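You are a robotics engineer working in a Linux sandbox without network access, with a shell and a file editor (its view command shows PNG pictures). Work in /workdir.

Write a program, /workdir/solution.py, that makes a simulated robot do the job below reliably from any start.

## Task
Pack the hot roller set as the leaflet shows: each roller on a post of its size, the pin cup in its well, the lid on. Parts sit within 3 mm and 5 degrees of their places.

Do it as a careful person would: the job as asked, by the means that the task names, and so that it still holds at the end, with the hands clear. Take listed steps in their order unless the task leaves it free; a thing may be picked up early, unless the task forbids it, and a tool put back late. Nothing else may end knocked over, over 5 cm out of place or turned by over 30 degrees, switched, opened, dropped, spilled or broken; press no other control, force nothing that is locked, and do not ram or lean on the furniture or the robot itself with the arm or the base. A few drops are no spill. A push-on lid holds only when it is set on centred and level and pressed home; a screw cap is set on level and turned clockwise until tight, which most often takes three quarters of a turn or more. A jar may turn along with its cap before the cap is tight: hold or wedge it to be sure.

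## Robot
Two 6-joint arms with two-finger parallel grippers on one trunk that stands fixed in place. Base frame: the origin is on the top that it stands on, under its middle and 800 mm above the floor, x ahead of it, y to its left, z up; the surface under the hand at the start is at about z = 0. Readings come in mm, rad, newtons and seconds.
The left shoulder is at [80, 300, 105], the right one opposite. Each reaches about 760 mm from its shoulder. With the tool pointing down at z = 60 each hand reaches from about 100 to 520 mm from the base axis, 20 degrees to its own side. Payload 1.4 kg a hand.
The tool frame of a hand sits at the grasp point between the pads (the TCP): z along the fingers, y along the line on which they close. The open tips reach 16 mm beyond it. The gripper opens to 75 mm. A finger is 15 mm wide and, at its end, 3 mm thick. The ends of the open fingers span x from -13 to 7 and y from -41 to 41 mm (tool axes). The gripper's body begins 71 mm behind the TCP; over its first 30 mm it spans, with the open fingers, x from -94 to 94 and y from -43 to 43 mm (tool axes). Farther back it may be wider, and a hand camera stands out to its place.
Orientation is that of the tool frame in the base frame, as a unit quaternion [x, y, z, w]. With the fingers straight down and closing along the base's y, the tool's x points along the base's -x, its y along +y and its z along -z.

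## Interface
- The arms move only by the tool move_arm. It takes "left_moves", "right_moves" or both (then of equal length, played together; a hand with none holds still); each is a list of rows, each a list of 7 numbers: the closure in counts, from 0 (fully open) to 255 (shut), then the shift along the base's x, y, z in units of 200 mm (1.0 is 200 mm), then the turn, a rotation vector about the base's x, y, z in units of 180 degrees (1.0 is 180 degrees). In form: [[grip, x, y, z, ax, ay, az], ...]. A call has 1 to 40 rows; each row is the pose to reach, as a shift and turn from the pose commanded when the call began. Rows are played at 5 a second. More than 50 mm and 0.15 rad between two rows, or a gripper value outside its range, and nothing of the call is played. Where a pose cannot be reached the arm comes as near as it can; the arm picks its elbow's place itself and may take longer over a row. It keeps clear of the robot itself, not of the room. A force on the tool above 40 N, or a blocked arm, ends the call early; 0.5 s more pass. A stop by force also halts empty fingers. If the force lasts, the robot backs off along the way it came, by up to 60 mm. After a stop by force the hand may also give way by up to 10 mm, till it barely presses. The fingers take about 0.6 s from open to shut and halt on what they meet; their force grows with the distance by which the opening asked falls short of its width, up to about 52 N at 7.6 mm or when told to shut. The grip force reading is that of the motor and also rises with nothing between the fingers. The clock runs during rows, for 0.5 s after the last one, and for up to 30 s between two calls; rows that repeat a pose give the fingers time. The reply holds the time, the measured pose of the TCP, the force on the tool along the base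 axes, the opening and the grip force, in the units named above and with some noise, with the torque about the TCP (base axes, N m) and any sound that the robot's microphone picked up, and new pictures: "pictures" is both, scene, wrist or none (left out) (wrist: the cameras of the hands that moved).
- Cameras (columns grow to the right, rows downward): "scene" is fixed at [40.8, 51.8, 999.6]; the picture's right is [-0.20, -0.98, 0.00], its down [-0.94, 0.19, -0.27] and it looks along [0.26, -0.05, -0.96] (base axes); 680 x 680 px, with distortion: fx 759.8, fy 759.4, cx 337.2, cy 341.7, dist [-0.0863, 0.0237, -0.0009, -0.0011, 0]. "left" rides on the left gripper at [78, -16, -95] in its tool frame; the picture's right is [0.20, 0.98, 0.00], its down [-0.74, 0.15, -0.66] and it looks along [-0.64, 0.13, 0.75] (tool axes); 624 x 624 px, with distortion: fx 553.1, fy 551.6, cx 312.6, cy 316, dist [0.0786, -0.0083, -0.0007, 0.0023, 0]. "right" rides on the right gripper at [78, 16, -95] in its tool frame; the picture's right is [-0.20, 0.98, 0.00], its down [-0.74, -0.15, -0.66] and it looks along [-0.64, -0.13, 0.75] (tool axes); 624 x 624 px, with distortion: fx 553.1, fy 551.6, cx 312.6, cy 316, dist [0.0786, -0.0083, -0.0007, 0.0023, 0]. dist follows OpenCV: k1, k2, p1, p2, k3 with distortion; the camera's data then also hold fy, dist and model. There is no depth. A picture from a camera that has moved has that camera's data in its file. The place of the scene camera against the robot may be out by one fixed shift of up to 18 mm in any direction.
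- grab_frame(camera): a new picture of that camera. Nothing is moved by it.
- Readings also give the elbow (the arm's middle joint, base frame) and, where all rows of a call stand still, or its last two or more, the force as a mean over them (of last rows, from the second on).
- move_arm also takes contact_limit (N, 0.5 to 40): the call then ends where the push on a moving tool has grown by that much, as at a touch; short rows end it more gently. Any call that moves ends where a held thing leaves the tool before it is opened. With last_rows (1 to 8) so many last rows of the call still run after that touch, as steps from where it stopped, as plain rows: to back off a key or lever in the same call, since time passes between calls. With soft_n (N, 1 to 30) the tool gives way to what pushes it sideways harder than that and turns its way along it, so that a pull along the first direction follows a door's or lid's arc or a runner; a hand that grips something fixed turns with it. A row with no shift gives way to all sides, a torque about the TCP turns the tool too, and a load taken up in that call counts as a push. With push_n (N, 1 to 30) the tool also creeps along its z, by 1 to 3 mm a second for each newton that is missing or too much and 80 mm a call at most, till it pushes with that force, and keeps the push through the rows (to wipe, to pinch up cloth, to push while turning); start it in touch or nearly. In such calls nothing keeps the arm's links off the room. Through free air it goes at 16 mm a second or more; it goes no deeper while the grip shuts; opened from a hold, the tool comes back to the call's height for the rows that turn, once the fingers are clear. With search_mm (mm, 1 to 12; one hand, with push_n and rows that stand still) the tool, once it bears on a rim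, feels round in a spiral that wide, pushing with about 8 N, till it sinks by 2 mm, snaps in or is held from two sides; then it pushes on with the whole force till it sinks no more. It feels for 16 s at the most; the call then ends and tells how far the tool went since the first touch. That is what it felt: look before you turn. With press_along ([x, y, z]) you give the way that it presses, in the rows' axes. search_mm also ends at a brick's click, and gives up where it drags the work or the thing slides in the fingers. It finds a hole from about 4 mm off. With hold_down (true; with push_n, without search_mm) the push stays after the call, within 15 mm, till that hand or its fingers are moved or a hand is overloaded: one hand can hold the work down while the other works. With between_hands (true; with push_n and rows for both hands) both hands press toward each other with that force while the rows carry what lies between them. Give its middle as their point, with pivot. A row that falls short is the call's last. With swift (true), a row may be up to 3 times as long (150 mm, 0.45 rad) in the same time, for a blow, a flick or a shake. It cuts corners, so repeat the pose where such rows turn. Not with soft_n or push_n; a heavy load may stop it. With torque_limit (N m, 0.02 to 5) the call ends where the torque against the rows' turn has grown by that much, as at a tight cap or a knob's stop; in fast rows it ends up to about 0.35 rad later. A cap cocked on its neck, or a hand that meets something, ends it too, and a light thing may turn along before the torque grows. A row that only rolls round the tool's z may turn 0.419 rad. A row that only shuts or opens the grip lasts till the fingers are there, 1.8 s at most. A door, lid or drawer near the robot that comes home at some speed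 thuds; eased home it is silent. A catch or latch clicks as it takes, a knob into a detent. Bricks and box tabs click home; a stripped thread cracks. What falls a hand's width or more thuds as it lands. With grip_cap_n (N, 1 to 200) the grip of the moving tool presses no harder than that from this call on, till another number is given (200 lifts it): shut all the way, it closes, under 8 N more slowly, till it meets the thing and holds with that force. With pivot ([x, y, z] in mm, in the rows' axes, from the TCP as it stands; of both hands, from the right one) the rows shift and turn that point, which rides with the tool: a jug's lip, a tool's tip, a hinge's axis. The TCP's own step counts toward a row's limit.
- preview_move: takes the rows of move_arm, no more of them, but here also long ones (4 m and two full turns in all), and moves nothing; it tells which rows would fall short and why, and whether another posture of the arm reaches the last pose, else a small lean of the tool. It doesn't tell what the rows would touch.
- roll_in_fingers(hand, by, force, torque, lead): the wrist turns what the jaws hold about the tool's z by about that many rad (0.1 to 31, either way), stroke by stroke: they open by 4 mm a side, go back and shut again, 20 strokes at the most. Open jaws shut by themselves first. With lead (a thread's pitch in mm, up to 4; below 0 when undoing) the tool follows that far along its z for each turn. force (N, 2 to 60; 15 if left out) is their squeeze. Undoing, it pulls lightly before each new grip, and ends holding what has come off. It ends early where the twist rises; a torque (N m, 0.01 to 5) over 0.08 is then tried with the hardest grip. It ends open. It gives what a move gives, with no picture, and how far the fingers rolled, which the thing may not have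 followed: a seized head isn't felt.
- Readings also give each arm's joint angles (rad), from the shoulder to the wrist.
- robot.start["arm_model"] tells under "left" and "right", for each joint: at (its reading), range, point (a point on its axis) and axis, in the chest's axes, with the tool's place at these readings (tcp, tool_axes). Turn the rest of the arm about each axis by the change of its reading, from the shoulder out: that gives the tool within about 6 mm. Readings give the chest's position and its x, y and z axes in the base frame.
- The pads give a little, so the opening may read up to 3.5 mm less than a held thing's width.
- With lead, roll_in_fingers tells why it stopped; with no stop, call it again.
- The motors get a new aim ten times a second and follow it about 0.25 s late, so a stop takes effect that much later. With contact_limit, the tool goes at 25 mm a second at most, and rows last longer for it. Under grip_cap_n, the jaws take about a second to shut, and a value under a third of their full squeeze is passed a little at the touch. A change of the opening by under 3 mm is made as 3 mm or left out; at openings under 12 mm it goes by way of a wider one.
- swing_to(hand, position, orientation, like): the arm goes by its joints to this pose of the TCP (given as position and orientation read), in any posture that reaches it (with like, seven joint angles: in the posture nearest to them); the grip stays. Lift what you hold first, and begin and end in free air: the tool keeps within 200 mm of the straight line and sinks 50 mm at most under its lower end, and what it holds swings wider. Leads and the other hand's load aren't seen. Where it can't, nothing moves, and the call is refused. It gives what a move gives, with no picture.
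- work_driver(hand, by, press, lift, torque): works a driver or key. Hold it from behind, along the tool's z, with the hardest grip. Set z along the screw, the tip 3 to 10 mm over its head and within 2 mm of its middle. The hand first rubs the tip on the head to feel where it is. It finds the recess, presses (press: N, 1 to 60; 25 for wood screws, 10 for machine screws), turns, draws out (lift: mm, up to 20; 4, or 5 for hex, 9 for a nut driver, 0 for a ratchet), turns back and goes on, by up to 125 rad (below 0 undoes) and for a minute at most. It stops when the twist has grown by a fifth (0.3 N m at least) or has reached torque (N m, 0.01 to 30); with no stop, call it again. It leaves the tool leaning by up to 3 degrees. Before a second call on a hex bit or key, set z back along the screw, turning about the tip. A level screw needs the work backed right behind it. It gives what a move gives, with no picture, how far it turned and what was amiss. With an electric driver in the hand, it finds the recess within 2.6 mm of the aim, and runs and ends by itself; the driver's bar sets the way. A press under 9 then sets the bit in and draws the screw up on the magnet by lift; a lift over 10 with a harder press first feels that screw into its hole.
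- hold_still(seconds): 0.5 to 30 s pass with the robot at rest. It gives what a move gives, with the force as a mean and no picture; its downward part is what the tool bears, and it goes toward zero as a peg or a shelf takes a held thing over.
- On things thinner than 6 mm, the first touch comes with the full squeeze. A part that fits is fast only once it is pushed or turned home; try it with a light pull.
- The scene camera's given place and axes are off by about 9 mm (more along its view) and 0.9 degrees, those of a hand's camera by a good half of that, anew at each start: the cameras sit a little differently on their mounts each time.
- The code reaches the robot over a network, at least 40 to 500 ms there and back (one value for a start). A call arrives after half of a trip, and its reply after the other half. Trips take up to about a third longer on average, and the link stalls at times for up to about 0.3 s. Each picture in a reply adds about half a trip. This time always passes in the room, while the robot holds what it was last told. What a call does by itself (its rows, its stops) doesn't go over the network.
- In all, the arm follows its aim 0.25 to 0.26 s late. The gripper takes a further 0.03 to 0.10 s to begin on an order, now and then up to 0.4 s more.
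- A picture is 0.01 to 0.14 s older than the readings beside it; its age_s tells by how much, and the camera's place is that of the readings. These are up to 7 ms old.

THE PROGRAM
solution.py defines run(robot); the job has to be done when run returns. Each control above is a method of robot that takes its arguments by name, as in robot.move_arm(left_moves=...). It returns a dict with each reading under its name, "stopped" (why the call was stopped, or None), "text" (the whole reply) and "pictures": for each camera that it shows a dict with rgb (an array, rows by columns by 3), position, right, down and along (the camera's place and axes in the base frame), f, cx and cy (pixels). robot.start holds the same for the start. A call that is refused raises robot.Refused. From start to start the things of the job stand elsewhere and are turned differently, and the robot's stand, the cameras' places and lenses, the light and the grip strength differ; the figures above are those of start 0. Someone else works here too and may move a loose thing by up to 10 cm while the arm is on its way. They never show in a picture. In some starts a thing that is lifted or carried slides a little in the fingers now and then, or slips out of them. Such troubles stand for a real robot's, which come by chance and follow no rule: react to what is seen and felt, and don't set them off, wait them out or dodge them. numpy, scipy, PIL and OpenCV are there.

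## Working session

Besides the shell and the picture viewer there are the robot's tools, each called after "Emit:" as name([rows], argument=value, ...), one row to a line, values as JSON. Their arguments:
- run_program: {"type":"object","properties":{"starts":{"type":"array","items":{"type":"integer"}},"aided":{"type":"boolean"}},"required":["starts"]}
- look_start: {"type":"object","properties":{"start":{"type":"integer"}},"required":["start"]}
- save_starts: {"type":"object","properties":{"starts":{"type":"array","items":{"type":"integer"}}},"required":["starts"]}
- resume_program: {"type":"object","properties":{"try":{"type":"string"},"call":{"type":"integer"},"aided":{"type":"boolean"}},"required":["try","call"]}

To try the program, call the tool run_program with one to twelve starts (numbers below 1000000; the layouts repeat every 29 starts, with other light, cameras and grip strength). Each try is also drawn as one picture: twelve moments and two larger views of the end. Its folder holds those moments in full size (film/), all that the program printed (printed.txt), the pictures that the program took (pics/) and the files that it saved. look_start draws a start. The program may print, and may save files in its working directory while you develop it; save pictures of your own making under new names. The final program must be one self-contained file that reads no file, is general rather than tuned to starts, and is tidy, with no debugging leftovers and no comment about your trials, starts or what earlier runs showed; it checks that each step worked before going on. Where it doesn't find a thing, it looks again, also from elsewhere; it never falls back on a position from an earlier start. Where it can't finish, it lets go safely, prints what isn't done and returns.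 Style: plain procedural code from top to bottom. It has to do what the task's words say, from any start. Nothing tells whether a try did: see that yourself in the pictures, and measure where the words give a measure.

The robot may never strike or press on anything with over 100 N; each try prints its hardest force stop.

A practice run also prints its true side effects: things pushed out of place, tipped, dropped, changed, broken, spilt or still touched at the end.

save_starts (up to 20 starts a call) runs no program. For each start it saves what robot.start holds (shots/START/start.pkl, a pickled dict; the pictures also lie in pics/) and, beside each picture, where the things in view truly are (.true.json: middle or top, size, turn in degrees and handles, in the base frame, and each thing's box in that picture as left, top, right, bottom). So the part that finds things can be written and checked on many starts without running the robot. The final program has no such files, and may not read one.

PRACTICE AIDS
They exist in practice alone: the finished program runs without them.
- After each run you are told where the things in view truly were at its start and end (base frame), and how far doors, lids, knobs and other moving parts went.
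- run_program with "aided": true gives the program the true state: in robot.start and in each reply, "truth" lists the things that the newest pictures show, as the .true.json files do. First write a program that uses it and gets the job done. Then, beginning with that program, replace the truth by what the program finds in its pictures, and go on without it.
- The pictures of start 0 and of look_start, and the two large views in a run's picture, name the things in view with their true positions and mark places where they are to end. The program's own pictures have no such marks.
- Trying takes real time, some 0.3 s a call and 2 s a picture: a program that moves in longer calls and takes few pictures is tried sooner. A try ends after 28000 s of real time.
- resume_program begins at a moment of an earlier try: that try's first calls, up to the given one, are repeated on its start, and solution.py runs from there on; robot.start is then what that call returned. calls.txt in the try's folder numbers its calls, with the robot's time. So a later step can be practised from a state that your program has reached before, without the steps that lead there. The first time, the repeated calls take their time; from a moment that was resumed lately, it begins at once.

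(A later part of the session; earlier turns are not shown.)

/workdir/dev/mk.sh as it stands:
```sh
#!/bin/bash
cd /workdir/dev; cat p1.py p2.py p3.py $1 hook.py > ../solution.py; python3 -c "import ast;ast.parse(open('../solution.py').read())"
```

```bash
cd /workdir/dev && cat p2.py
```

```text
# ---------------------------------------------------------------------------- finding and following things

LEAST_SUPPORT = {"mat": 0.5, **dict.fromkeys(HANDS, 0.68)}
GOOD_PART = 95
CASE_ALLOWANCES = ((0.2, 0.05), (4, 1.5))


def is_true(name, match):
    """Whether a fit is good enough.  Colours count only for rollers and the cup, loose on the table."""
    if match is None or match.weakest < 0.38 or match.support < LEAST_SUPPORT.get(name, 0.55):
        return False
    return name in ("case", "lid") or bool(S.frames[name].parent) or match.colour is None or match.colour > 0.25


def is_sure(name, match):
    """Whether a fit is good enough for a thing that was not expected."""
    least = 0.66 if name == "lid" else 0.6
    return match is not None and match.count > 50 and match.support > least and (match.colour or 0) > 0.5


def allow(name, shift, turn):
    """Allow that a thing has moved: between the pads, over the table, leaning across the mat's edge, or any way."""
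    frame, T = S.frames[name], where(name)
    if frame.parent in HANDS:
        loosen(name, shift * np.array([1, 0.4, 1]), turn * np.array([0.4, 1, 0.4]), inverse(frame.pose))
    elif frame.parent is None:
        on_edge = name not in ("case", "mat", "lid") and abs(beyond_mat(T[None, :3, 3])[0]) < 40
        height, lean = min(shift, 3) * (0.8 if on_edge else 0.12), min(turn, 6 * DEG) * (1 if on_edge else 0.05)
        middle = carry(T, np.array([[0, 0, ROLLER_HEIGHT / 2 * is_lying(name)]]))[0]
        loosen(name, (shift, shift, height), (lean, lean, turn), inverse(T) @ pose(middle))
    else:
        loosen(name, shift, turn)


def lay(name, T, shift, turn):
    set_frame(name, None, T, 0, 0)
    allow(name, shift, turn)


def follow(view, name, *allowances):
    """Correct the filter by one thing, allowing ever more (shift, turn) till it fits.

    Gives True where it was seen, False where it is not in its place, None where too little of that is in sight.
    """
    before, verdict, to_beat = S.cov.copy(), None, 0
    for shift, turn in allowances or [(0, 0)]:
        allow(name, shift, turn * DEG)
        match = fit(view, name)
        if is_true(name, match) and match.support > to_beat:
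            correct(view.camera, name, match)
            return True
        verdict = False if match and match.count > GOOD_PART else verdict
        S.cov = before.copy()
        if name == "case":
            # A sliver of the case fits in many places: only a good part that fits clearly better shows a shift.
            if verdict is None:
                break
            to_beat = match.support + 0.1
    return verdict


def see_fingers(view, hand):
    """Learn how a hand's camera sits on its mount, from the fingers in its picture."""
    arm = S.arms[hand]
    arm.fingers_seen = arm.fingers_seen or bool(follow(view, hand))


def picture(camera):
    return new_view(camera, S.robot.grab_frame(camera=camera)["pictures"][camera])


def at_rest():
    return [name for name in THINGS if name in S.frames and S.frames[name].parent not in HANDS]


def look(camera, skip=None):
    """Take a picture and set its camera by the things at rest, slivers last.  Notes what it shows of each."""
    view = picture(camera)
    if camera in HANDS and not held_by(camera):
        see_fingers(view, camera)

    def lacking(name):
        seen = relation(view.camera, name)[0]
        return max(GOOD_PART - len(edges_in_sight(view, name, seen, blockers(view, name))[0]), 0)

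    view.shows = {name: follow(view, name, *CASE_ALLOWANCES * (name == "case"))
                  for name in sorted(at_rest(), key=lacking) if name != skip}
    return view


def beyond_mat(points):
    """How far points lie outside the mat's edge; below zero on the mat."""
    if "mat" not in S.frames:
        return np.full(len(points), -100.0)
    return (np.abs(carry(inverse(where("mat")), points)[:, :2]) - MAT_HALF).max(1)


def table_spots(step, border=0):
    """A grid of points on the table and the mat."""
    x, y = np.meshgrid(*(np.arange(low - border, high + border + 1, step) for low, high in (TABLE_X, TABLE_Y)))
    spots = np.c_[x.ravel(), y.ravel(), 0 * x.ravel()].astype(float)
    spots[:, 2] = MAT_HEIGHT * (beyond_mat(spots) < 0)
    return spots


def stances(kind):
    """The ways a thing can rest, each with a step round the vertical and a colour found at some height."""
    if kind in SIZES:
        radius, colour = FLANGE_RADIUS[kind], ROLLER_COLOUR[kind]
        lying = pose((-ROLLER_HEIGHT / 2, 0, radius), (0, 90 * DEG, 0))
        return [(np.eye(4), [0], colour, ROLLER_HEIGHT), (lying, range(0, 360, 15), colour, radius)]
    if kind == "cup":
        return [(np.eye(4), range(0, 180, 10), PURPLE, CUP_HEIGHT - 5)]
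    if kind == "lid":
        return [(np.eye(4), range(0, 180, 4), TINTED, LID_HEIGHT)]
    return [(np.eye(4), range(0, 180, 8), WHITE, PLATE_TOP)]


def guesses(view, kind):
    """Poses on the table or the case at which the picture has a thing's colours, and the lid's rim too, the best first."""
    step = {"case": 9, "lid": 6}.get(kind, 3)
    spots, eye = table_spots(step, 40), where(view.camera)
    if "case" in S.frames and kind != "lid":
        spots[(np.abs(carry(inverse(where("case")), spots)[:, :2]) < PLATE_HALF).all(1), 2] += PLATE_TOP
    from_room = inverse(eye)
    blur = 0.4 * step * view.focal[0] * max(-eye[2, 2], 0.3) / eye[2, 3]
    maps, directions = (cv2.GaussianBlur(image, (0, 0), blur) for image in (view.colours, view.directions))
    found = []
    for stance, yaws, colour, height in stances(kind):
        chosen = spots[sample(maps, project(view, carry(from_room, spots + (0, 0, height))), colour) > 0.25]
        if not len(chosen):
            continue
        poses = np.array([pose(chosen, (0, 0, yaw * DEG)) @ stance for yaw in yaws])
        scores = np.array([colour_match(view, from_room @ batch, skin(kind), maps) for batch in poses])
        if kind == "lid":
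            edges = np.vstack(rim(0, LID_HEIGHT, LID_HALF, 20) + rim(0, HANDLE_TOP, HANDLE_HALF, 15))
            scores += 5 * np.array([edge_match(view, from_room @ batch, edges, directions) for batch in poses])
        best, scores = scores.argmax(0), scores.max(0)
        for _ in range(6):
            n = scores.argmax()
            if scores[n] < 0.4:
                break
            found.append((scores[n], poses[best[n], n]))
            scores[np.linalg.norm(chosen - chosen[n], axis=1) < 5 * step] = 0
    return [T for _, T in sorted(found, key=lambda item: -item[0])]


def is_taken(name, T):
    """Whether a thing at T would stand in another one."""
    here = (kind_of(name), T)
    others = [(kind_of(other), where(other)) for other in THINGS
              if other in S.frames and other not in (name, "mat") and S.frames[other].parent != name]
    return any(gaps(carry(A, BULK[a]), placed(OBSTACLES[b], B)).min() < -3.5
               for there in others for (a, A), (b, B) in ((here, there), (there, here)))


def find(view, names):
    """Search a picture for things whose place is not known, and take the best fits that do not clash."""
    trials = []
    for kind in dict.fromkeys(kind_of(name) for name in names):
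        name = next(name for name in names if kind_of(name) == kind)
        doubt = (8, 6 * DEG) if kind == "case" else (3, 7 * DEG)
        for T in guesses(view, kind):
            for turned in (T, T @ about("z", np.pi))[:1 + (kind == "case")]:
                lay(name, turned, *doubt)
                match = fit(view, name)
                if is_sure(name, match):
                    trials.append((match.support + 0.5 * match.colour, kind, turned, match))
                del S.frames[name]
    for _, kind, T, match in sorted(trials, key=lambda trial: -trial[0]):
        name = next((name for name in names if kind_of(name) == kind and name not in S.frames), None)
        if name and not is_taken(name, where(view.camera) @ match.pose):
            lay(name, T, 60, 30 * DEG)
            S.ends_known.discard(name)
            correct(view.camera, name, match)


def forget(name):
    """Give up a thing's place.  The search for it will begin there."""
    S.focus = where(name)[:3, 3] * (1, 1, 0)
    del S.frames[name]


def missing():
    return [name for name in THINGS if name not in S.frames and name != "mat"]


def seats(kind):
    """The places in the case for a kind of thing, in the case's frame."""
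    if kind in SIZES:
        return [pose((POST_X[kind], y, PLATE_TOP)) for y in POST_Y]
    return [pose((0, WELL_Y, PLATE_TOP)) if kind == "cup" else pose((0, 0, LID_SEAT), (0, 0, 90 * DEG))]


def sits_in(name, seat):
    if name not in S.frames or S.frames[name].parent != "case":
        return False
    miss = inverse(seat) @ S.frames[name].pose
    height, lean = (2.2, 1.3 * DEG) if name == "lid" else (3, 5 * DEG)
    return np.hypot(*miss[:2, 3]) < 4 and miss[2, 3] < height and miss[2, 2] > np.cos(lean)


def is_packed(name):
    return name in THINGS[2:] and any(sits_in(name, seat) for seat in seats(kind_of(name)))


def free_seats(kind):
    return [seat for seat in seats(kind) if not any(sits_in(name, seat) for name in THINGS if kind_of(name) == kind)]


def find_seated(view, name):
    for seat in free_seats(kind_of(name)):
        set_frame(name, "case", seat, 1, 1 * DEG)
        match = fit(view, name)
        if is_sure(name, match):
            correct(view.camera, name, match)
            return
        del S.frames[name]


def find_case(view):
    """Check the case against a picture, and search that for it where it is not in its place."""
    known = S.frames.get("case")
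    if known is None or follow(view, "case", *CASE_ALLOWANCES) is False:
        S.frames.pop("case", None)
        find(view, ["case"])
        if known and "case" not in S.frames:
            lay("case", known.pose, 3, 1 * DEG)
    if "case" in S.frames and "mat" not in S.frames:
        lay("mat", where("case"), 3, 0.5 * DEG)
        if not follow(view, "mat", (5, 1), (20, 3), (50, 6)):
            del S.frames["mat"]


def take_stock(view, strict=False):
    """Check the things at rest against a picture, and search it for those that are not in their places.

    A thing that is found nowhere else keeps its place, unless it is loose and the check is strict.
    """
    find_case(view)
    if "case" not in S.frames:
        return
    astray, covered = {}, "lid" in S.frames and S.frames["lid"].parent == "case"
    for name in at_rest()[1:]:
        packed = is_packed(name)
        if name == "mat" or (packed and covered):
            follow(view, name)
        elif follow(view, name, *([] if packed else [(1, 1), (5, 5)])) is False:
            if packed or not strict:
                astray[name] = S.frames[name]
            forget(name)
    find(view, missing())
    for name in missing():
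        if name in astray:
            set_frame(name, astray[name].parent, astray[name].pose, 1.5, 1 * DEG)
        elif kind_of(name) in map(kind_of, S.origins):
            find_seated(view, name)


# ---------------------------------------------------------------------------- room to move

def bulk(kind):
    """Points on a thing's outside."""
    if kind in SIZES:
        return np.vstack([ring(0, 0, z, FLANGE_RADIUS[kind], 8) for z in (0, 20, 41, 62)]
                         + [ring(0, 0, z, 0, 1) for z in (0, 31, 62)])[:, :3]
    half, top = {"cup": (CUP_HALF, CUP_HEIGHT), "lid": (LID_HALF, LID_HEIGHT), "case": ((85, 125), 36)}[kind]
    edges = box_edges((0, 0, top / 2), (*half, top / 2), top / 4)
    return np.vstack(edges)[:, :3]


def hand_points(width):
    """Points on the outside of a hand, in the tool frame."""
    corners = finger_corners(width)
    corners[:, 0, :, 2] = 15
    fingers = [corners[:, n] + share * (corners[:, n + 1] - corners[:, n])
               for n, count in ((0, 3), (1, 4)) for share in np.arange(count + n) / count]
    fingers = np.reshape(fingers, (-1, 4, 3))
    fingers = np.concatenate([fingers, (fingers[:, :2] + fingers[:, 2:]) / 2], 1).reshape(-1, 3)
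    return np.vstack([fingers, HAND_BODY])


def gaps(points, planes):
    """How far each point is at least from all the solids; below zero inside one."""
    flat = np.c_[points.reshape(-1, 3), np.ones(points.size // 3)].T.astype(np.float32)
    nearest = np.min([(solid.astype(np.float32) @ flat).max(0) for solid in planes], 0)
    return nearest.reshape(points.shape[:-1])


def robot_body(*hands):
    """The solids of the camera's pole and of some arms' feet."""
    feet = [placed([column(62, 0, 230), block((36, 104), 0, 16)], pose(S.arms[hand].base)) for hand in hands]
    return np.concatenate([[column(52, 0, 30, *POLE[0, :2])], rod(*POLE, 60), *feet])


def obstacles(*without):
    """The solids in the room: the table, the robot's body, the leaflet behind the mat, the things at rest."""
    parts = [[block((2000, 2000), -100, 0)], robot_body(*HANDS)]
    if "mat" in S.frames:
        behind = where("mat") if where("mat")[0, 0] > 0 else where("mat") @ about("z", np.pi)
        parts.append(placed([block((100, 260), -40, 290)], behind @ pose((162, 0, 0), (0, 0.3, 0)) @ pose((100, 0, 0))))
    parts += [placed(OBSTACLES[kind_of(name)], where(name)) for name in at_rest() if name not in without]
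    return np.concatenate(parts)


def held_by(hand):
    return next((name for name in THINGS if name in S.frames and S.frames[name].parent == hand), None)


def grip_width(name, hold=None):
    """A thing's width between the pads, for a tool pose in its frame or else as it is held."""
    kind, hold = kind_of(name), inverse(S.frames[name].pose) if hold is None else hold
    if kind == "cup":
        return 2 * CUP_HALF[int(abs(hold[1, 1]) > 0.7)]
    return 2 * (HANDLE_HALF[1] if kind == "lid" else FLANGE_RADIUS[kind])


def has_lost(hand):
    return held_by(hand) and S.arms[hand].width < grip_width(held_by(hand)) - 7


def moving_points(hand):
    """Points on a hand and on what it holds, in the tool frame."""
    points, name = hand_points(max(S.arms[hand].width, S.arms[hand].opening)), held_by(hand)
    return np.vstack([points, carry(S.frames[name].pose, BULK[kind_of(name)])]) if name else points


POLE = np.array([(-25.0, 0, 30), (-150, 0, 470)])
BULK = {kind: bulk(kind) for kind in (*SIZES, "cup", "lid", "case")}
OBSTACLES = {**SOLIDS, **{size: [column(FLANGE_RADIUS[size], 0, ROLLER_HEIGHT)] for size in SIZES}}
OBSTACLES["case"] = [block((85, 125), 0, 36), *SOLIDS["case"][1:3],
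                     *(column(POST_RADIUS[size], 40, POST_TOP, x, y) for size, x in POST_X.items() for y in POST_Y)]
OBSTACLES["mat"] = [block(MAT_HALF, -MAT_HEIGHT, 0)]
HAND_SPHERES = np.array([(93, 0, -113, 54), (-20, 0, -83, 113), (0, 45, 0, 52), (0, -45, 0, 52)], float)
HAND_BODY = np.vstack([*box_edges((-44, 0, -82), (45, 60, 15), 25), *box_edges((78, 0, -95), (18, 34, 18), 25),
                       ring(-44, 0, -150, 45, 8), ring(-85, 0, -170, 40, 8)])[:, :3]


# ---------------------------------------------------------------------------- moving

def joints_now(hand):
    return true_joints(S.arms[hand], S.arms[hand].q)


def joints_for(hand, T):
    return backward(S.arms[hand], inverse(where(hand + " base")) @ T @ inverse(S.frames[hand].pose))


def tools_at(hand, path):
    return where(hand + " base") @ forward(S.arms[hand], np.array(path))[0] @ S.frames[hand].pose


def from_link(points, a, b):
    """Distances of points from the stretch between a and b."""
    along = np.clip(((points - a) * (b - a)).sum(-1) / ((b - a) ** 2).sum(-1), 0, 1)
    return np.linalg.norm(points - a - along[..., None] * (b - a), axis=-1)


def leeway(hand, q):
    """How far an arm is from its joints' stops, from full stretch, from itself and from the pole; -1 out of reach."""
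    arm = S.arms[hand]
    low = np.maximum(arm.limits[:, 0] + np.maximum(arm.offsets, 0), [-9, -9, 0.5, -9, -9, -9])
    high = arm.limits[:, 1] + np.minimum(arm.offsets, 0)
    tool, _, points = forward(arm, np.nan_to_num(q - arm.offsets))
    centres, shoulder, elbow = carry(tool, HAND_SPHERES[:, :3]), points[1, ..., None, :], points[2, ..., None, :]
    room = np.minimum(from_link(centres, shoulder, elbow), from_link(centres, shoulder, shoulder * (1, 1, 0)))
    inward = -np.sign(arm.base[1] * arm.axes[0, 2]) * q[..., :1]
    margins = np.concatenate([q - low, high - q, (room - HAND_SPHERES[:, 3]) / 130, 106 * DEG - inward], -1)
    return np.nan_to_num(margins.min(-1), nan=-1)


def tool_pose(position, heading, pitch):
    """The tool with its fingers down, their tips swung forward by pitch, facing along heading."""
    return pose(position) @ about("z", heading) @ about("y", np.pi - pitch)


def heading_to(hand, point):
    return np.arctan2(*(np.asarray(point)[:2] - S.arms[hand].base[:2])[::-1])


def raised(T, height):
    return pose((0, 0, height)) @ T


def rows(hand, aims):
    """The rows that aim an arm at these joint readings, as a call's argument."""
    arm = S.arms[hand]
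    first, tools = forward(arm, arm.aim)[0], forward(arm, np.array(aims))[0]
    table = np.c_[np.full(len(aims), 255 * (1 - arm.opening / FULL_OPENING)), (tools[:, :3, 3] - first[:3, 3]) / 200,
                  Rotation.from_matrix(tools[:, :3, :3] @ first[:3, :3].T).as_rotvec() / np.pi]
    return {hand + "_moves": table.tolist()}


def is_allowed(hand, goal):
    """Ask the robot whether its own body lets the tool go straight to a pose."""
    arm, path = S.arms[hand], straight(hand, goal, 10)
    aims = path + arm.q - joints_now(hand) + arm.sag
    return np.isfinite(path).all() and "fall short" not in S.robot.preview_move(**rows(hand, aims))["text"]


def play(hand, path, pressing=False, **options):
    """Run through joint angles, one a row.

    A joint that is to move is aimed past its goal by its dead band.  All others, and at the end
    all joints unless pressing, are aimed at the middle of the band, where friction holds them still.
    """
    arm = S.arms[hand]
    last, way, aims = joints_now(hand), np.zeros(6), []
    shift = arm.q - last + arm.sag
    for q in path:
        moving = np.abs(q - last) > 0.03 * DEG
        way, last = np.where(moving, np.sign(q - last), way), np.where(moving, q, last)
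        lash = np.where(way != 0, way * BACKLASH - arm.lash, 0)
        aims.append(last + shift + lash + way * DEAD_BAND)
    centred = aims[-1] - way * DEAD_BAND
    aims += [aims[-1], aims[-1] if pressing else centred]
    before, reply = arm.q, S.robot.move_arm(**rows(hand, aims), **options)
    trouble = reply["stopped"] or ("out of reach" if "out of reach" in reply["text"] else None)
    arm.aim, arm.parked = None if trouble else aims[-1], None
    take_readings(reply)
    if trouble:
        raise Setback(trouble)
    if not pressing:
        if np.linalg.norm((where(hand) - tools_at(hand, last))[:3, 3]) > 16:
            raise Setback(f"something is in the way of the {hand} hand")
        driven = (way != 0) & (np.abs(arm.q - before) > 0.15 * DEG)
        arm.sag = np.clip(arm.sag + 0.25 * driven * (centred - arm.sag - arm.q), -1.5 * DEG, 1.5 * DEG)
    if has_lost(hand):
        raise Setback(f"the {held_by(hand)} has left the fingers")


def between(hand, a, b, step):
    """Joint angles from a, left out, to b, so that the tool goes about `step` a row at most."""
    A, B = (forward(S.arms[hand], q)[0] for q in (a, b))
    way = max(np.linalg.norm(B[:3, 3] - A[:3, 3]), np.abs(b - a)[0] * np.hypot(*A[:2, 3]),
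              np.abs(b - a)[0] * np.hypot(*B[:2, 3]), 330 * np.linalg.norm(to_twist(inverse(A) @ B)[3:]))
    return list(np.linspace(a, b, int(way / step) + 2)[1:])


def straight(hand, goal, step):
    """Joint angles along the straight line to a tool pose."""
    start = where(hand)
    twist = to_twist(inverse(start) @ goal)
    count = int(max(np.linalg.norm(twist[:3]), 200 * np.linalg.norm(twist[3:])) / step) + 1
    return joints_for(hand, start @ from_twist(np.linspace(0 * twist, twist, count + 1)[1:]))


def glide(hand, goal, step=8, **options):
    path = straight(hand, goal, step)
    if leeway(hand, path).min() < 0:
        raise Setback("out of reach")
    play(hand, path, **options)


def settle(hand, goal, tolerance, point=None, levers=(30, 30, 30)):
    """Close in on a tool pose in free air, each time by those few joints that promise the least error.

    The error is taken at a point of the room, most of all across; turns count by their levers.
    """
    point = goal[:3, 3] if point is None else point
    weights = np.r_[1, 1, 0.3, levers]
    for _ in range(8):
        q = joints_now(hand)
        tools = tools_at(hand, q + np.vstack([np.zeros(6), 1e-3 * np.eye(6)]))
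        errors = weights * np.array([to_twist(pose(-point) @ T @ inverse(goal) @ pose(point)) for T in tools])
        error, slopes = errors[0], (errors[1:] - errors[0]).T / 1e-3
        if np.linalg.norm(error) < tolerance:
            return
        options = []
        for chosen in (np.arange(1, 64)[:, None] >> np.arange(6)) & 1:
            step = -np.linalg.lstsq(slopes * chosen, error, rcond=1e-6)[0]
            left = np.linalg.norm(error + slopes @ step)
            options.append((left > 0.7 * tolerance, left ** 2 + np.sum((slopes * chosen * SCATTER) ** 2), step))
        play(hand, between(hand, q, q + min(options, key=lambda option: option[:2])[2], 8))


def climb(hand, q, points, height):
    """Joint angles that take the points up to a height: straight up, then by the shoulder alone."""
    path = []
    T = tools_at(hand, [q])[0]
    while (lacking := height - carry(T, points)[:, 2].min()) > 1 and len(path) < 16:
        up = joints_for(hand, raised(T, min(lacking, 18)))
        q = up if leeway(hand, up) > 0.06 else q - (0, min(lacking, 18) / 450, 0, 0, 0, 0)
        T = tools_at(hand, [q])[0]
        path.append(q)
    return path


def safe_height():
    """A height above everything on the table."""
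    tops = [where(name)[2, 3] + (HANDLE_TOP if name == "lid" else ROLLER_HEIGHT) for name in at_rest()]
    return max([MAT_HEIGHT + HANDLE_TOP, *tops]) + 16


def route(hand, goal):
    """Joint angles to a tool pose: directly where that is free, else up, over all things and down."""
    start, end = joints_now(hand), joints_for(hand, goal)
    points, solids_about, height = moving_points(hand), obstacles(), safe_height()

    def room(path):
        return gaps(carry(tools_at(hand, path), points), solids_about).min()

    direct = between(hand, start, end, 8)
    if room(direct) > min(20, max(room([start, end]) - 1, 3)) and leeway(hand, np.array(direct)).min() > 0:
        return between(hand, start, end, 25)
    up, down = ([q, *climb(hand, q, points, height)] for q in (start, end))
    crossings = []
    for corner in (None, np.r_[up[-1][0], down[-1][1:]], np.r_[down[-1][0], up[-1][1:]]):
        stops = [up[-1], down[-1]] if corner is None else [up[-1], corner, down[-1]]
        way = [q for a, b in zip(stops, stops[1:]) for q in between(hand, a, b, 28)]
        crossings.append([[q, *climb(hand, q, points, height - 3)][-1] for q in way])
    return [*up[1:], *max(crossings, key=lambda way: min(room(way), 12)), *down[-2::-1]]


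def travel(hand, goal):
    if leeway(hand, joints_for(hand, goal)) < 0:
        raise Setback("out of reach")
    path, rest = [joints_now(hand)], route(hand, goal)
    for q in rest:
        path += between(hand, path[-1], q, 33)
    for first in range(1, len(path), 30):
        play(hand, path[first:first + 30])


def grip(hand, opening, force=None):
    S.arms[hand].opening = min(opening, FULL_OPENING)
    options = {"grip_cap_n": force} if force else {}
    play(hand, [joints_now(hand)] * (5 if force else 1), **options)


def park(hand, degrees=70):
    """Swing an arm away to its own side, with the upper arm upright."""
    arm = S.arms[hand]
    if arm.parked != degrees:
        heading = np.sign(arm.base[1]) * degrees * DEG
        travel(hand, tool_pose(arm.base + (310 * np.cos(heading), 310 * np.sin(heading), 180), heading, 15 * DEG))
        arm.parked = degrees


def other(hand):
    return HANDS[hand == "left"]


def viewpoint(hand, target, turn=0.0):
    """A tool pose from which the hand's camera sees a point, or None."""
    heading = heading_to(hand, target) + turn
    points, solids_about = moving_points(hand), obstacles()
    for pitch in np.array([10, 0, 20, -10, 30, -20, 40]) * DEG:
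        for height in (190, 160):
            eye = carry(tool_pose((0, 0, height), heading, pitch), S.frames[hand + " camera"].pose[None, :3, 3])[0]
            back = (eye[2] - target[2]) * np.tan(pitch + 26 * DEG) * np.array([np.cos(heading), np.sin(heading)])
            T = tool_pose((*(target[:2] - back - eye[:2]), height), heading, pitch)
            if leeway(hand, joints_for(hand, T)) > 0.14 and gaps(carry(T, points), solids_about).min() > 25:
                return T
    return None


def overview(hand, target, side):
    """A tool pose from which the hand's camera looks down on a point from about a side, and how awkward that is."""
    around, slant, spin, nearer = S.rng.uniform(0, (2 * np.pi, 1, 2 * np.pi, 100), (20000, 4)).T
    eyes = (pose(target) @ about("z", around) @ about("y", np.pi - slant) @ about("z", spin)
            @ pose(np.outer(nearer - 390, UP)) @ about("x", -12 * DEG))
    tools = eyes @ inverse(S.frames[hand + " camera"].pose)
    q = joints_for(hand, tools)
    cost = ((unit(eyes[:, :3, 3] - target) - unit(side)) ** 2).sum(1) / 0.3 ** 2 + (nearer / 35) ** 2
    cost += ((q[:, 4] - UPRIGHT[4]) / 0.6) ** 2 + (q[:, 5] / 1.6) ** 2
    fair = np.flatnonzero(leeway(hand, q) > 0.14)
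    points, solids_about = moving_points(hand), obstacles()
    for n in fair[np.argsort(cost[fair])]:
        moved = carry(tools[n], points)
        if moved[:, 2].min() > safe_height() and moved[:, 0].max() < TABLE_X[1] and gaps(moved, solids_about).min() > 30:
            return cost[n] + 2 * bool(S.arms[hand].parked), hand, tools[n]
    return np.inf, hand, None


def go_over(target, hands=HANDS, side=UP):
    """Bring the camera that gets there best over a point.  Gives its hand, or None."""
    _, hand, T = min((overview(hand, target, side) for hand in hands), key=lambda option: option[0])
    if T is None:
        return None
    park(other(hand))
    travel(hand, T)
    if not held_by(hand) and S.arms[hand].opening < FULL_OPENING:
        grip(hand, FULL_OPENING)
    return hand


def look_down(target, hands=HANDS):
    """Take stock of what lies round a point.  Gives the picture, or None."""
    hand = go_over(target, hands)
    if hand is None:
        return None
    view = picture(hand)
    if not held_by(hand):
        see_fingers(view, hand)
    take_stock(view, strict=S.arms[hand].calibrated)
    return view


def sweep(done, hands=HANDS):
    """Look down on the table part by part, outward from the focus, until done() or all of it has been seen."""
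    spots = table_spots(30) + (0, 0, 30)
    near = np.linalg.norm(spots[:, None] - spots, axis=2) < 110
    unseen = gaps(spots, obstacles(*THINGS)) > 0
    while unseen.any() and not done():
        worth = unseen * np.exp(-np.linalg.norm((spots - S.focus) * (1, 0.6, 0), axis=1) / 130)
        best = np.argmax((near @ worth) * unseen)
        view = look_down(spots[best], hands)
        unseen[np.linalg.norm(spots - spots[best], axis=1) < 65] = False
        if view:
            points = carry(inverse(where(view.camera)), spots)
            inside = (np.abs(project(view, points) - view.size / 2) < 0.42 * view.size).all(1)
            arms = np.concatenate([arm_solids(hand) for hand in HANDS]) @ where(view.camera)
            unseen[inside & ~hidden(points, arms, 4)] = False
    return done()


def calibrate(hand):
    """Learn an arm's errors by looking at the case from three postures that differ much."""
    arm, case = S.arms[hand], where("case")
    park(other(hand))
    views = [viewpoint(hand, carry(case, np.array([[0, y, PLATE_TOP]]))[0], turn * DEG)
             for y in (0, 80, -80) for turn in (0, 35, -35)]
    views, visited, seen = [T for T in views if T is not None], [], 0
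    while views and seen < 3:
        apart = [min((np.linalg.norm(joints_for(hand, T) - q) for q in visited), default=0) for T in views]
        travel(hand, views.pop(int(np.argmax(apart))))
        visited.append(joints_now(hand))
        shown = look(hand).shows["case"]
        if shown is False:
            doubt_arm(hand, 0.7)
        seen = 0 if shown is False else seen + bool(shown)
    if seen < 2 or not arm.fingers_seen:
        raise Setback(f"the {hand} hand's camera does not find the case and the fingers")
    arm.calibrated = True


def is_lying(name):
    return abs(where(name)[2, 2]) < 0.5


def tell_ends(name):
    """Look at both ends of a fallen roller.  The closed one is that which shows more of the roller's colour."""
    kind, upended = kind_of(name), pose((0, 0, ROLLER_HEIGHT), (np.pi, 0, 0))
    disc, shown = patch([ring(0, 0, ROLLER_HEIGHT, DISC_RADIUS[kind] / 2, 12)], UP, ROLLER_COLOUR[kind]), []
    for end in (np.eye(4), upended):
        T = where(name) @ end
        hand = go_over(T[:3, 3] + ROLLER_HEIGHT * T[:3, 2], side=T[:3, 2] + UP)
        view = hand and look(hand, skip=name)
        if view and follow(view, name, (1.5, 1.5), (7, 6)):
            seen = relation(view.camera, name)[0] @ end
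            if unit(seen[:3, 3] + ROLLER_HEIGHT * seen[:3, 2]) @ seen[:3, 2] < -0.25:
                shown.append(colour_match(view, seen[None], disc, view.colours)[0])
                continue
        shown.append(0.4)
    if shown[1] > shown[0]:
        lay(name, where(name) @ upended, 2, 2 * DEG)
    S.ends_known.add(name)
```

```bash
cd /workdir/dev && cat p3.py
```

```text
# ---------------------------------------------------------------------------- planning

ENTRY = {"cup": WELL_TOP - PLATE_TOP, "lid": PLATE_TOP - LID_SEAT, **dict.fromkeys(SIZES, POST_TOP - PLATE_TOP)}
SQUEEZE = {"cup": 18, "lid": 45, **dict.fromkeys(SIZES, 28)}
HOVER = {"cup": 36, "lid": 45, **dict.fromkeys(SIZES, 66)}
LEVERS = {"cup": (20, 20, 30), "lid": (45, 45, 110), **dict.fromkeys(SIZES, (22, 22, 5))}
APPROACH, LID_PRESS = 40, 35
SIDE_STEPS = ((0, 0), (0, 0), (2, 0), (-2, 0), (1, 3), (-1, -3), (3.5, -1.5), (-3.5, 1.5))


def symmetries(kind):
    return about("z", np.arange(0, 360, 10 if kind in SIZES else 180) * DEG)


def holds(kind):
    """The ways to hold a thing: tool poses in its frame, from all pitches, and how much less safe each way is."""
    pitch = np.arange(-35, 36, 5) * DEG
    if kind == "lid":
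        return [(tool_pose((0, 0, 100.5), 0, pitch), 0)]
    if kind == "cup":
        return [(tool_pose((along, 0, 33), turn * DEG, pitch), drawback)
                for along, turn, drawback in ((0, 0, 0), (16, 0, 1), (-16, 0, 1), (0, 90, 2.5))]
    pitch = np.arange(-175, 181, 5) * DEG
    height = 31 + 19 * np.clip(np.cos(pitch) / 0.8, -1, 1)
    short = (20 - FLANGE_RADIUS[kind]) * ramp(np.abs(np.sin(pitch)), 0.6, 0.75)
    return [(tool_pose(np.outer(height, UP), 0, pitch) @ pose(np.outer(-short, UP)), 0)]


def strain(hand, tools, name, opening, rise):
    """How awkward it is to bring a hand down to each tool pose from `rise` above; inf where it cannot be done."""
    arm, cost = S.arms[hand], np.full(tools.shape[:-2], np.inf)
    fair = (tools[..., 2, 2] < -0.3) & (np.abs(tools[..., 2, 1]) < 0.25)
    q = joints_for(hand, tools[fair])
    margin = np.minimum(leeway(hand, q), leeway(hand, joints_for(hand, raised(tools[fair], rise))))
    fair[fair] = margin > 0.06
    q, margin, tools = q[margin > 0.06], margin[margin > 0.06], tools[fair]
    if len(tools):
        points = hand_points(min(opening, FULL_OPENING))
        tips = np.arange(len(points)) < len(points) - len(HAND_BODY)
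        room = (gaps(carry(tools, points), obstacles(name)) - np.where(tips, 0, 4)).min(1)
        # The robot keeps clear of itself by its own readings, errors and all.
        as_read = pose(arm.base) @ forward(arm, q - arm.offsets)[0]
        reserve = gaps(carry(as_read, points), robot_body(other(hand))).min(1)
        cost[fair] = ((np.arccos(-tools[:, 2, 2].clip(-1, 1)) / (25 * DEG)) ** 2 + (tools[:, 2, 1] / 0.08) ** 2
                      + ((q[:, 4] - UPRIGHT[4]) / (30 * DEG)) ** 2 + (q[:, 5] / (90 * DEG)) ** 2
                      + (np.maximum(0.22 - margin, 0) / 0.1) ** 2 + (np.maximum(20 - reserve, 0) / 6) ** 2
                      + np.where(room > 1, (np.maximum(8 - room, 0) / 3) ** 2, np.inf)
                      + sum(10 * (np.abs(q - tried).max(1) < 0.2) for tried in arm.barred))
    return cost


def access(name, places, gap, rise):
    """The strain for each hand, place, hold and symmetry."""
    turned = np.array(places)[:, None, None] @ symmetries(kind_of(name))
    return np.concatenate([[strain(hand, turned @ tools[:, None], name, grip_width(name, tools[0]) + 2 * gap, rise)
                            + drawback for hand in HANDS] for tools, drawback in holds(kind_of(name))], 2)


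def free_places(name, lying=False):
    """Open places on the table at which a thing can be set down to take it anew."""
    kind = kind_of(name)
    spots, stance = table_spots(20, -60), stances(kind)[lying][0]
    half = {"lid": np.hypot(*LID_HALF), "cup": 38}.get(kind, 38 if lying else 22)
    yaws = range(0, 360, 30) if lying else [0] if kind in SIZES else range(0, 180, 30)
    room = np.min([gaps(spots + (0, 0, z), obstacles(name, "mat")[1:]) for z in (12, 35)], 0) - half
    merit = np.minimum(room, 45) - np.abs(spots[:, 1]) / 10 - np.abs(spots[:, 0] - 160) / 20
    merit[(room < 12) | (np.abs(beyond_mat(spots)) < half)] = -np.inf
    places = []
    while len(places) < min(8 * len(yaws), 48) and merit.max() > -np.inf:
        best = spots[merit.argmax()]
        places += [pose(best, (0, 0, yaw * DEG)) @ stance for yaw in yaws]
        merit[np.linalg.norm(spots - best, axis=1) < 70] = -np.inf
    return places


def plan(name):
    """The hand, hold and finger gap with which to take a thing, and where to set it down if no seat can be reached."""
    kind = kind_of(name)
    finish = access(name, [where("case") @ seat for seat in free_seats(kind)], 3.5, HOVER[kind]).min((1, 3))
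    best = None
    for gap, penalty in ((9, 0), (4, 4)):
        taking = access(name, [where(name)], gap, APPROACH)[:, 0] + penalty
        taking += 0.4 * np.array([bool(S.arms[hand].parked) for hand in HANDS])[:, None, None]
        onward, places = finish[:, None], [None]
        if (taking.min(2) + finish).min() > 14:
            spare = free_places(name) + (free_places(name, True) if kind in SIZES and is_lying(name) else [])
            if spare:
                spots = access(name, spare, 9, APPROACH).min(3)
                later = (spots + finish[:, None]).min((0, 2))
                later = np.minimum(later, ((spots[:, :, None] + spots[:, None]).min((0, 3)) + later + 8).min(1))
                onward, places = np.concatenate([onward, spots + later[:, None] + 8], 1), [None, *spare]
        total = taking[:, None] + onward[..., None]
        hand, place, hold, turn = np.unravel_index(total.argmin(), total.shape)
        if total.min() < (best.cost if best else np.inf):
            best = SimpleNamespace(name=name, cost=total.min(), hand=HANDS[hand], gap=gap, stop_at=places[place],
                                   hold=symmetries(kind)[turn] @ np.vstack([tools for tools, _ in holds(kind)])[hold])
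        if best and best.cost < 4:
            break
    return best


# ---------------------------------------------------------------------------- taking and placing

def take(job):
    """Take a thing as planned and lift it.  Nothing is touched where things turn out to have been moved."""
    name, hand, kind, arm = job.name, job.hand, kind_of(job.name), S.arms[job.hand]
    width, planned = grip_width(name, job.hold), where(name) @ job.hold
    arm.opening = min(width + 2 * job.gap, FULL_OPENING)
    arm.barred.append(joints_for(hand, planned))
    travel(hand, raised(planned, APPROACH))
    view = look(hand, skip=name)
    if not follow(view, name, (1.5, 1.5), (7, 6)):
        forget(name)
        raise Setback(f"the {name} is not where it was")
    if False in view.shows.values():
        take_stock(view)
    goal = where(name) @ job.hold
    if is_packed(name) or np.linalg.norm((goal - planned)[:3, 3]) > 12:
        arm.barred.pop()
        return
    if strain(hand, goal[None], name, arm.opening, APPROACH)[0] == np.inf or not is_allowed(hand, raised(goal, -3)):
        return
    settle(hand, raised(goal, APPROACH - 5), (arm.opening - width) / 7)
    glide(hand, goal)
    if (where(hand) - goal)[2, 3] > 6:
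        raise Setback(f"the fingers do not get down beside the {name}")
    settle(hand, goal, 1.5)
    grip(hand, 0, SQUEEZE[kind])
    if not -6 < arm.width - width < 4:
        raise Setback(f"the fingers do not close rightly on the {name}")
    arm.barred.pop()
    arm.tries = 0
    if S.frames[name].parent is None:
        S.origins[name] = where(name)
    in_hand = inverse(where(hand)) @ where(name)
    off_centre = (in_hand @ job.hold)[1, 3]
    set_frame(name, hand, pose((0, -off_centre, 0)) @ in_hand, 1.5, 1.5 * DEG)
    glide(hand, raised(where(hand), 25))


def choose(name, places, rise):
    """Of some places for a held thing, the easiest one's number and the turn to give the thing there."""
    frame, kind = S.frames[name], kind_of(name)
    tools = np.array(places)[:, None] @ symmetries(kind) @ inverse(frame.pose)
    cost = strain(frame.parent, tools, name, grip_width(name) + 7, rise)
    place, turn = np.unravel_index(cost.argmin(), cost.shape)
    return (place, symmetries(kind)[turn]) if np.isfinite(cost.min()) else (None, None)


def tool_for(name, T, height=0.0):
    """The tool pose that brings a held thing to so much above the pose T."""
    return raised(T, height) @ inverse(S.frames[name].pose)


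def height_over(name, T):
    return (inverse(T) @ where(name))[2, 3]


def look_in_hand(name):
    """Learn how a held thing lies in the fingers.  Gives what the picture shows of the things at rest."""
    view = look(S.frames[name].parent)
    return view.shows if follow(view, name, (1.2, 1.2), (4, 6), (9, 18)) else None


def look_over_case(name):
    """Learn how a held thing lies over the case."""
    hand, shows = S.frames[name].parent, look_in_hand(name)
    if shows is None:
        raise Setback(f"the {name} is not seen in the fingers")
    packed = [seen for key, seen in shows.items() if is_packed(key)]
    if not shows["case"] and packed.count(True) < 2 and False in (shows["case"], *packed):
        doubt_arm(hand, 0.15)
        withdraw(hand)
        look_down(where("case")[:3, 3], [other(hand)])
        raise Setback("the case is not where it was")


def withdraw(hand):
    path = climb(hand, joints_now(hand), np.zeros((1, 3)), where(hand)[2, 3] + APPROACH)
    play(hand, [q for a, b in zip([joints_now(hand), *path], path) for q in between(hand, a, b, 9)])


def let_go(name, parent):
    """Open the fingers a little, and leave the thing on its new parent."""
    hand, opening = S.frames[name].parent, grip_width(name) + 7
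    set_frame(name, parent, inverse(where(parent)) @ where(name), 1.0, 1 * DEG)
    grip(hand, opening)
    withdraw(hand)


def set_down(name, places):
    """Stand a held thing on the table: at one of some places, else where it was taken from."""
    hand = S.frames[name].parent
    for places in (places, [T for T in [S.origins.get(name)] if T is not None and not is_taken(name, T)]):
        place, turn = choose(name, places, 25) if places else (None, None)
        if place is not None:
            break
    else:
        raise Setback(f"there is no place to set the {name} down")
    T = places[place] @ turn
    travel(hand, tool_for(name, T, 25))
    look_in_hand(name)
    glide(hand, tool_for(name, T, 6))
    glide(hand, tool_for(name, T, -1.5), 3, pressing=True)
    let_go(name, None)
    lay(name, T, 3, 3 * DEG)


def dip(name, home, depth):
    """Lower a held thing towards its home, through the first millimetres by the shoulder alone."""
    hand, entry = S.frames[name].parent, ENTRY[kind_of(name)]
    q, height, shoulder = joints_now(hand), height_over(name, home), 0.01 * np.eye(6)[1]
    sink = height - (inverse(home) @ tools_at(hand, q + shoulder) @ S.frames[name].pose)[2, 3]
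    path = np.linspace(q, q + shoulder * (height - entry + 3) / sink, 4)[1:]
    deep = joints_for(hand, tool_for(name, home, entry - depth))
    play(hand, [*path, *between(hand, path[-1], deep, 3)], pressing=True)


def seat(name):
    """Bring a held thing home in the case.  Gives False where it cannot get there as it is held."""
    hand, kind = S.frames[name].parent, kind_of(name)
    free, entry, aside = free_seats(kind), ENTRY[kind], np.eye(4)
    place, turn = choose(name, [where("case") @ T for T in free], HOVER[kind])
    if place is None:
        return False

    def home():
        return where("case") @ aside @ free[place] @ turn

    if kind not in SIZES:
        q = joints_for(hand, tool_for(name, home(), HOVER[kind]))
        travel(hand, tools_at(hand, [q, *climb(hand, q, moving_points(hand), safe_height())][-1]))
        look_over_case(name)
    travel(hand, tool_for(name, home(), HOVER[kind]))
    look_over_case(name)
    for x, y in SIDE_STEPS:
        aside = pose((x, y, 0))
        glide(hand, tool_for(name, home(), entry + 5))
        look_over_case(name)
        settle(hand, tool_for(name, home(), entry + 3), 0.8, raised(home(), entry)[:3, 3], LEVERS[kind])
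        dip(name, home(), 10)
        if height_over(name, home()) < entry - 5:
            break
    else:
        raise Setback(f"the {name} does not go in")
    glide(hand, tool_for(name, home(), -2), 6, pressing=True)
    if kind == "lid":
        play(hand, straight(hand, tool_for(name, home(), -LID_PRESS), 4), pressing=True)
        glide(hand, tool_for(name, home(), -1))
    let_go(name, "case")
    if not follow(look(hand, skip=name), name, (1, 1), (4, 3)):
        forget(name)
    elif is_packed(name):
        S.arms[hand].barred.clear()
        set_frame(name, "case", free[place] @ turn, (0.8, 0.8, 0.3), 0.7 * DEG)
    return True


# ---------------------------------------------------------------------------- the job

def get_bearings():
    """Find the case, learn both arms' errors from it, and find all that is missing."""
    if "case" not in S.frames and not any(sweep(lambda: "case" in S.frames, [hand]) for hand in HANDS):
        raise Setback("the case is not to be found")
    for hand in sorted(HANDS, key=lambda hand: bool(S.arms[hand].parked)):
        if not S.arms[hand].calibrated:
            calibrate(hand)
    if not sweep(lambda: not missing()):
        for hand in HANDS:
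            park(hand)
        take_stock(look("scene"))
    if missing():
        raise Setback(f"the {missing()[0]} is not to be found")


def due():
    """The kind of thing that the leaflet calls for next, or None."""
    return next((kind_of(name) for name in THINGS[2:] if not is_packed(name)), None)


def advance(kind):
    """Do the next thing that is needed to pack one of a kind."""
    for hand, arm in S.arms.items():
        name = held_by(hand)
        if name:
            arm.tries += 1
            park(other(hand))
            if kind_of(name) != kind or arm.tries > 3 or not seat(name):
                set_down(name, free_places(name))
            return
    if missing() or not all(arm.calibrated for arm in S.arms.values()):
        get_bearings()
        return
    if kind == "lid":
        look_down(where("case")[:3, 3])
        if missing() or due() != kind:
            return
    names = [name for name in THINGS if kind_of(name) == kind and not is_packed(name)]
    for name in names:
        if kind in SIZES and is_lying(name) and name not in S.ends_known:
            tell_ends(name)
    jobs = [plan(name) for name in names]
    if not any(jobs):
        look_down(where(names[0])[:3, 3])
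        raise Setback(f"neither hand can get at what is due: {kind}")
    job = max(filter(None, jobs), key=lambda job: job.cost)
    park(other(job.hand))
    take(job)
    if held_by(job.hand) and job.stop_at is not None:
        set_down(job.name, [job.stop_at])


def recover():
    """After a setback: give up what has left the fingers, and get the hands clear."""
    for hand, arm in S.arms.items():
        if has_lost(hand):
            forget(held_by(hand))
        if arm.opening == 0 and not held_by(hand):
            grip(hand, arm.width + 8)
        if carry(where(hand), moving_points(hand))[:, 2].min() < safe_height():
            withdraw(hand)


def give_up():
    """Put down what is held and take the arms away."""
    for hand in HANDS:
        try:
            recover()
            if held_by(hand):
                set_down(held_by(hand), free_places(held_by(hand)))
            park(hand)
        except (Setback, S.robot.Refused) as trouble:
            print("While clearing up:", trouble)
    print("Not done:", ", ".join(name for name in THINGS[2:] if not is_packed(name)) or "the last check")


def run(robot):
    begin(robot)
    troubled, troubles = False, []
    for _ in range(120):
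        try:
            if troubled:
                recover()
                troubled = False
            elif due() is None:
                for hand in HANDS:
                    park(hand)
                print("The set is packed.")
                return
            else:
                advance(due())
        except (Setback, robot.Refused) as trouble:
            print("Setback:", trouble)
            troubled = True
            troubles.append((str(trouble), sum(map(is_packed, THINGS))))
            if len(troubles) > 30 or troubles.count(troubles[-1]) > 5:
                break
    give_up()
```

```bash
cd /workdir/dev && ./mk.sh && cat hook.py | head -90 && tail -5 ../solution.py
```

```text
# ---- development hook
import pickle as _pk, time as _tm, traceback as _tb
_LOG, _TR = [], []
np.set_printoptions(precision=1, suppress=True, linewidth=200)
def _t(*a): _TR.append(f"[{len(_LOG)}] " + ' '.join(str(x) for x in a))
def _tw(T): v = to_twist(T); return np.r_[v[:3], np.degrees(v[3:])]
def _strip(r):
    d = {k: v for k, v in r.items() if k != 'pictures'}
    d['pictures'] = {c: {k: v for k, v in p.items() if k != 'rgb'} for c, p in (r.get('pictures') or {}).items()}
    return d
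_SNAP = {}
def _snap(): return _pk.dumps({k: v for k, v in vars(S).items() if k != 'robot'})
class _Rob:
    def __init__(s, r): s.r = r; s.start = r.start; s.Refused = r.Refused
    def __getattr__(s, k):
        def f(**a):
            if k == 'grab_frame' or (_LOG and _LOG[-1][0] == 'grab_frame'): _SNAP[len(_LOG)] = _snap()
            r = getattr(s.r, k)(**a); _LOG.append((k, a, _strip(r)))
            if r.get('stopped'): _t('STOPPED', r['stopped'])
            for l in r['text'].split('\n'):
                if l and k != 'preview_move' and not l.startswith(('time_s', 'left_', 'right_', 'chest', 'taken', 'head pan')) and 'joints allow' not in l: _t('TEXT', l[:200])
            return r
        return f
def _wrap(name, show):
    f = globals()[name]
    def g(*a, **k):
        try: r = f(*a, **k)
        except Setback as e:
            if not getattr(e, 'told', 0): _t('SETBACK in', name, e); e.told = 1
            raise
        show(r, *a, **k); return r
    globals()[name] = g
_FIT = []; _IN_STOCK = []
_ts = take_stock
def take_stock(*a, **k):
    _IN_STOCK.append(1); _ts(*a, **k); _IN_STOCK.clear()
_wrap('fit', lambda r, v, n: _FIT.append((n, r)))
def _m(n, m): return f"{n[0]}{n[-1]}:{m.count}/{m.support:.2f}/{m.weakest:.2f}/{-1 if m.colour is None else m.colour:.1f}".replace('0.', '.')
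def _sh_look(v, cam, skip=None):
    _t('look', cam, 'ok', ' '.join(n[0] + n[-1] for n, s in v.shows.items() if s), 'BAD', ' '.join(_m(n, m) for n, m in dict(_FIT).items() if m and v.shows.get(n) is False))
_wrap('look', _sh_look)
def _sh_follow(r, v, n, *al):
    if al and n != 'case' and (r is False or not _IN_STOCK): _t('follow', n, r, _m(*_FIT[-1]) if _FIT[-1][1] else None, S.frames[n].parent, _tw(S.frames[n].pose) if S.frames[n].parent not in HANDS else _inhand(n))
def _inhand(n):
    T = S.frames[n].pose; z = T[:3, 2]
    return np.r_[T[:3, 3], np.degrees([np.arctan2(z[0], -z[2]), np.arcsin(z[1])]), np.degrees(np.arcsin(T[1, 0])) * (kind_of(n) not in SIZES)]
_wrap('follow', _sh_follow)
def _last(h):
    r = next(r for k, a, r in reversed(_LOG) if h + '_force' in r); return f"F{np.array(r[h + '_force'])} w{r[h + '_gripper_width']} t{r['time_s']}"
def _err(h, g): T = where(h); return np.r_[T[:3, 3] - g[:3, 3], np.degrees(to_twist(inverse(g) @ T)[3:])]
_wrap('glide', lambda r, h, g, *a, **k: _t('  glide', 'PRESS' if k.get('pressing') else '', g[:3, 3], 'err', _err(h, g), _last(h)))
_wrap('travel', lambda r, h, g, *a, **k: _t('travel', h, g[:3, 3], 'err', _err(h, g), _last(h)))
def _sh_settle(r, h, g, tol, point=None, *a):
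    p = g[:3, 3] if point is None else point
    _t('  settle', 'err', _tw(pose(-p) @ where(h) @ inverse(g) @ pose(p)), 'sag', np.degrees(S.arms[h].sag), _last(h))
_wrap('settle', _sh_settle)
_wrap('dip', lambda r, n, home, d: _t('  DIP', _tw(inverse(home) @ where(n)), _last(S.frames[n].parent)))
_wrap('grip', lambda r, h, *a, **k: _t('grip', a, _last(h)))
_wrap('plan', lambda j, n: _t('plan', n, None) if j is None else _t('plan', n, where(n)[:3, 3], j.hand, f'cost {j.cost:.1f} gap {j.gap} pitch {np.degrees(np.arccos(-j.hold[2, 2])):.0f}', None if j.stop_at is None else _tw(j.stop_at)))
_wrap('take_stock', lambda r, v, **k: _t('stock', v.camera, 'missing', ' '.join(n[0] + n[-1] for n in missing()), 'mat' in S.frames, 'packed', _np()))
def _np(): return sum(is_packed(n) for n in THINGS[2:])
_wrap('find', lambda r, v, names: names and any(n in S.frames for n in names) and _t('find', v.camera, ' '.join(f"{n[0]}{n[-1]}{where(n)[:3, 3].round().astype(int).tolist()}{'LYING' * int(where(n)[2, 2] < .5)}".replace(' ', '') for n in names if n in S.frames)))
_wrap('tell_ends', lambda r, n: _t('ENDS', n, where(n)[:3, 2]))
_wrap('recover', lambda r: _t('RECOVERED'))
_wrap('get_bearings', lambda r: _t('SEARCHED'))
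_wrap('look_over_case', lambda r, n: None)
_wrap('calibrate', lambda r, n: None)
_wrap('advance', lambda r, n: None)
for _n in ('take', 'seat', 'set_down'): _wrap(_n, lambda r, *a, _n=_n: _t('==', _n, getattr(a[0], 'name', a[0]), r, [held_by(h) for h in HANDS]))
_run = run
def run(robot):
    t = _tm.process_time()
    try: _run(_Rob(robot))
    except Exception: _t(_tb.format_exc()); print(_tb.format_exc()[-90:])
    finally:
        _t('packed', _np(), 'cpu', round(_tm.process_time() - t), {n: _tw(where(n)).round(1).tolist() for n in ('case', 'cup', 'lid') if n in S.frames})
        print('calls', len(_LOG), 'pics', sum(k == 'grab_frame' for k, a, r in _LOG), 'packed', _np(), 'setbacks', sum('SETBACK' in x for x in _TR))
        open('trace.txt', 'w').write('\n'.join(_TR) + '\n'); _pk.dump((_strip(robot.start), _LOG), open('log.pkl', 'wb'))
        _SNAP[len(_LOG)] = _snap(); __import__('gzip').open('snap.pkl', 'wb').write(_pk.dumps(_SNAP))
    finally:
        _t('packed', _np(), 'cpu', round(_tm.process_time() - t), {n: _tw(where(n)).round(1).tolist() for n in ('case', 'cup', 'lid') if n in S.frames})
        print('calls', len(_LOG), 'pics', sum(k == 'grab_frame' for k, a, r in _LOG), 'packed', _np(), 'setbacks', sum('SETBACK' in x for x in _TR))
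        open('trace.txt', 'w').write('\n'.join(_TR) + '\n'); _pk.dump((_strip(robot.start), _LOG), open('log.pkl', 'wb'))
        _SNAP[len(_LOG)] = _snap(); __import__('gzip').open('snap.pkl', 'wb').write(_pk.dumps(_SNAP))
```

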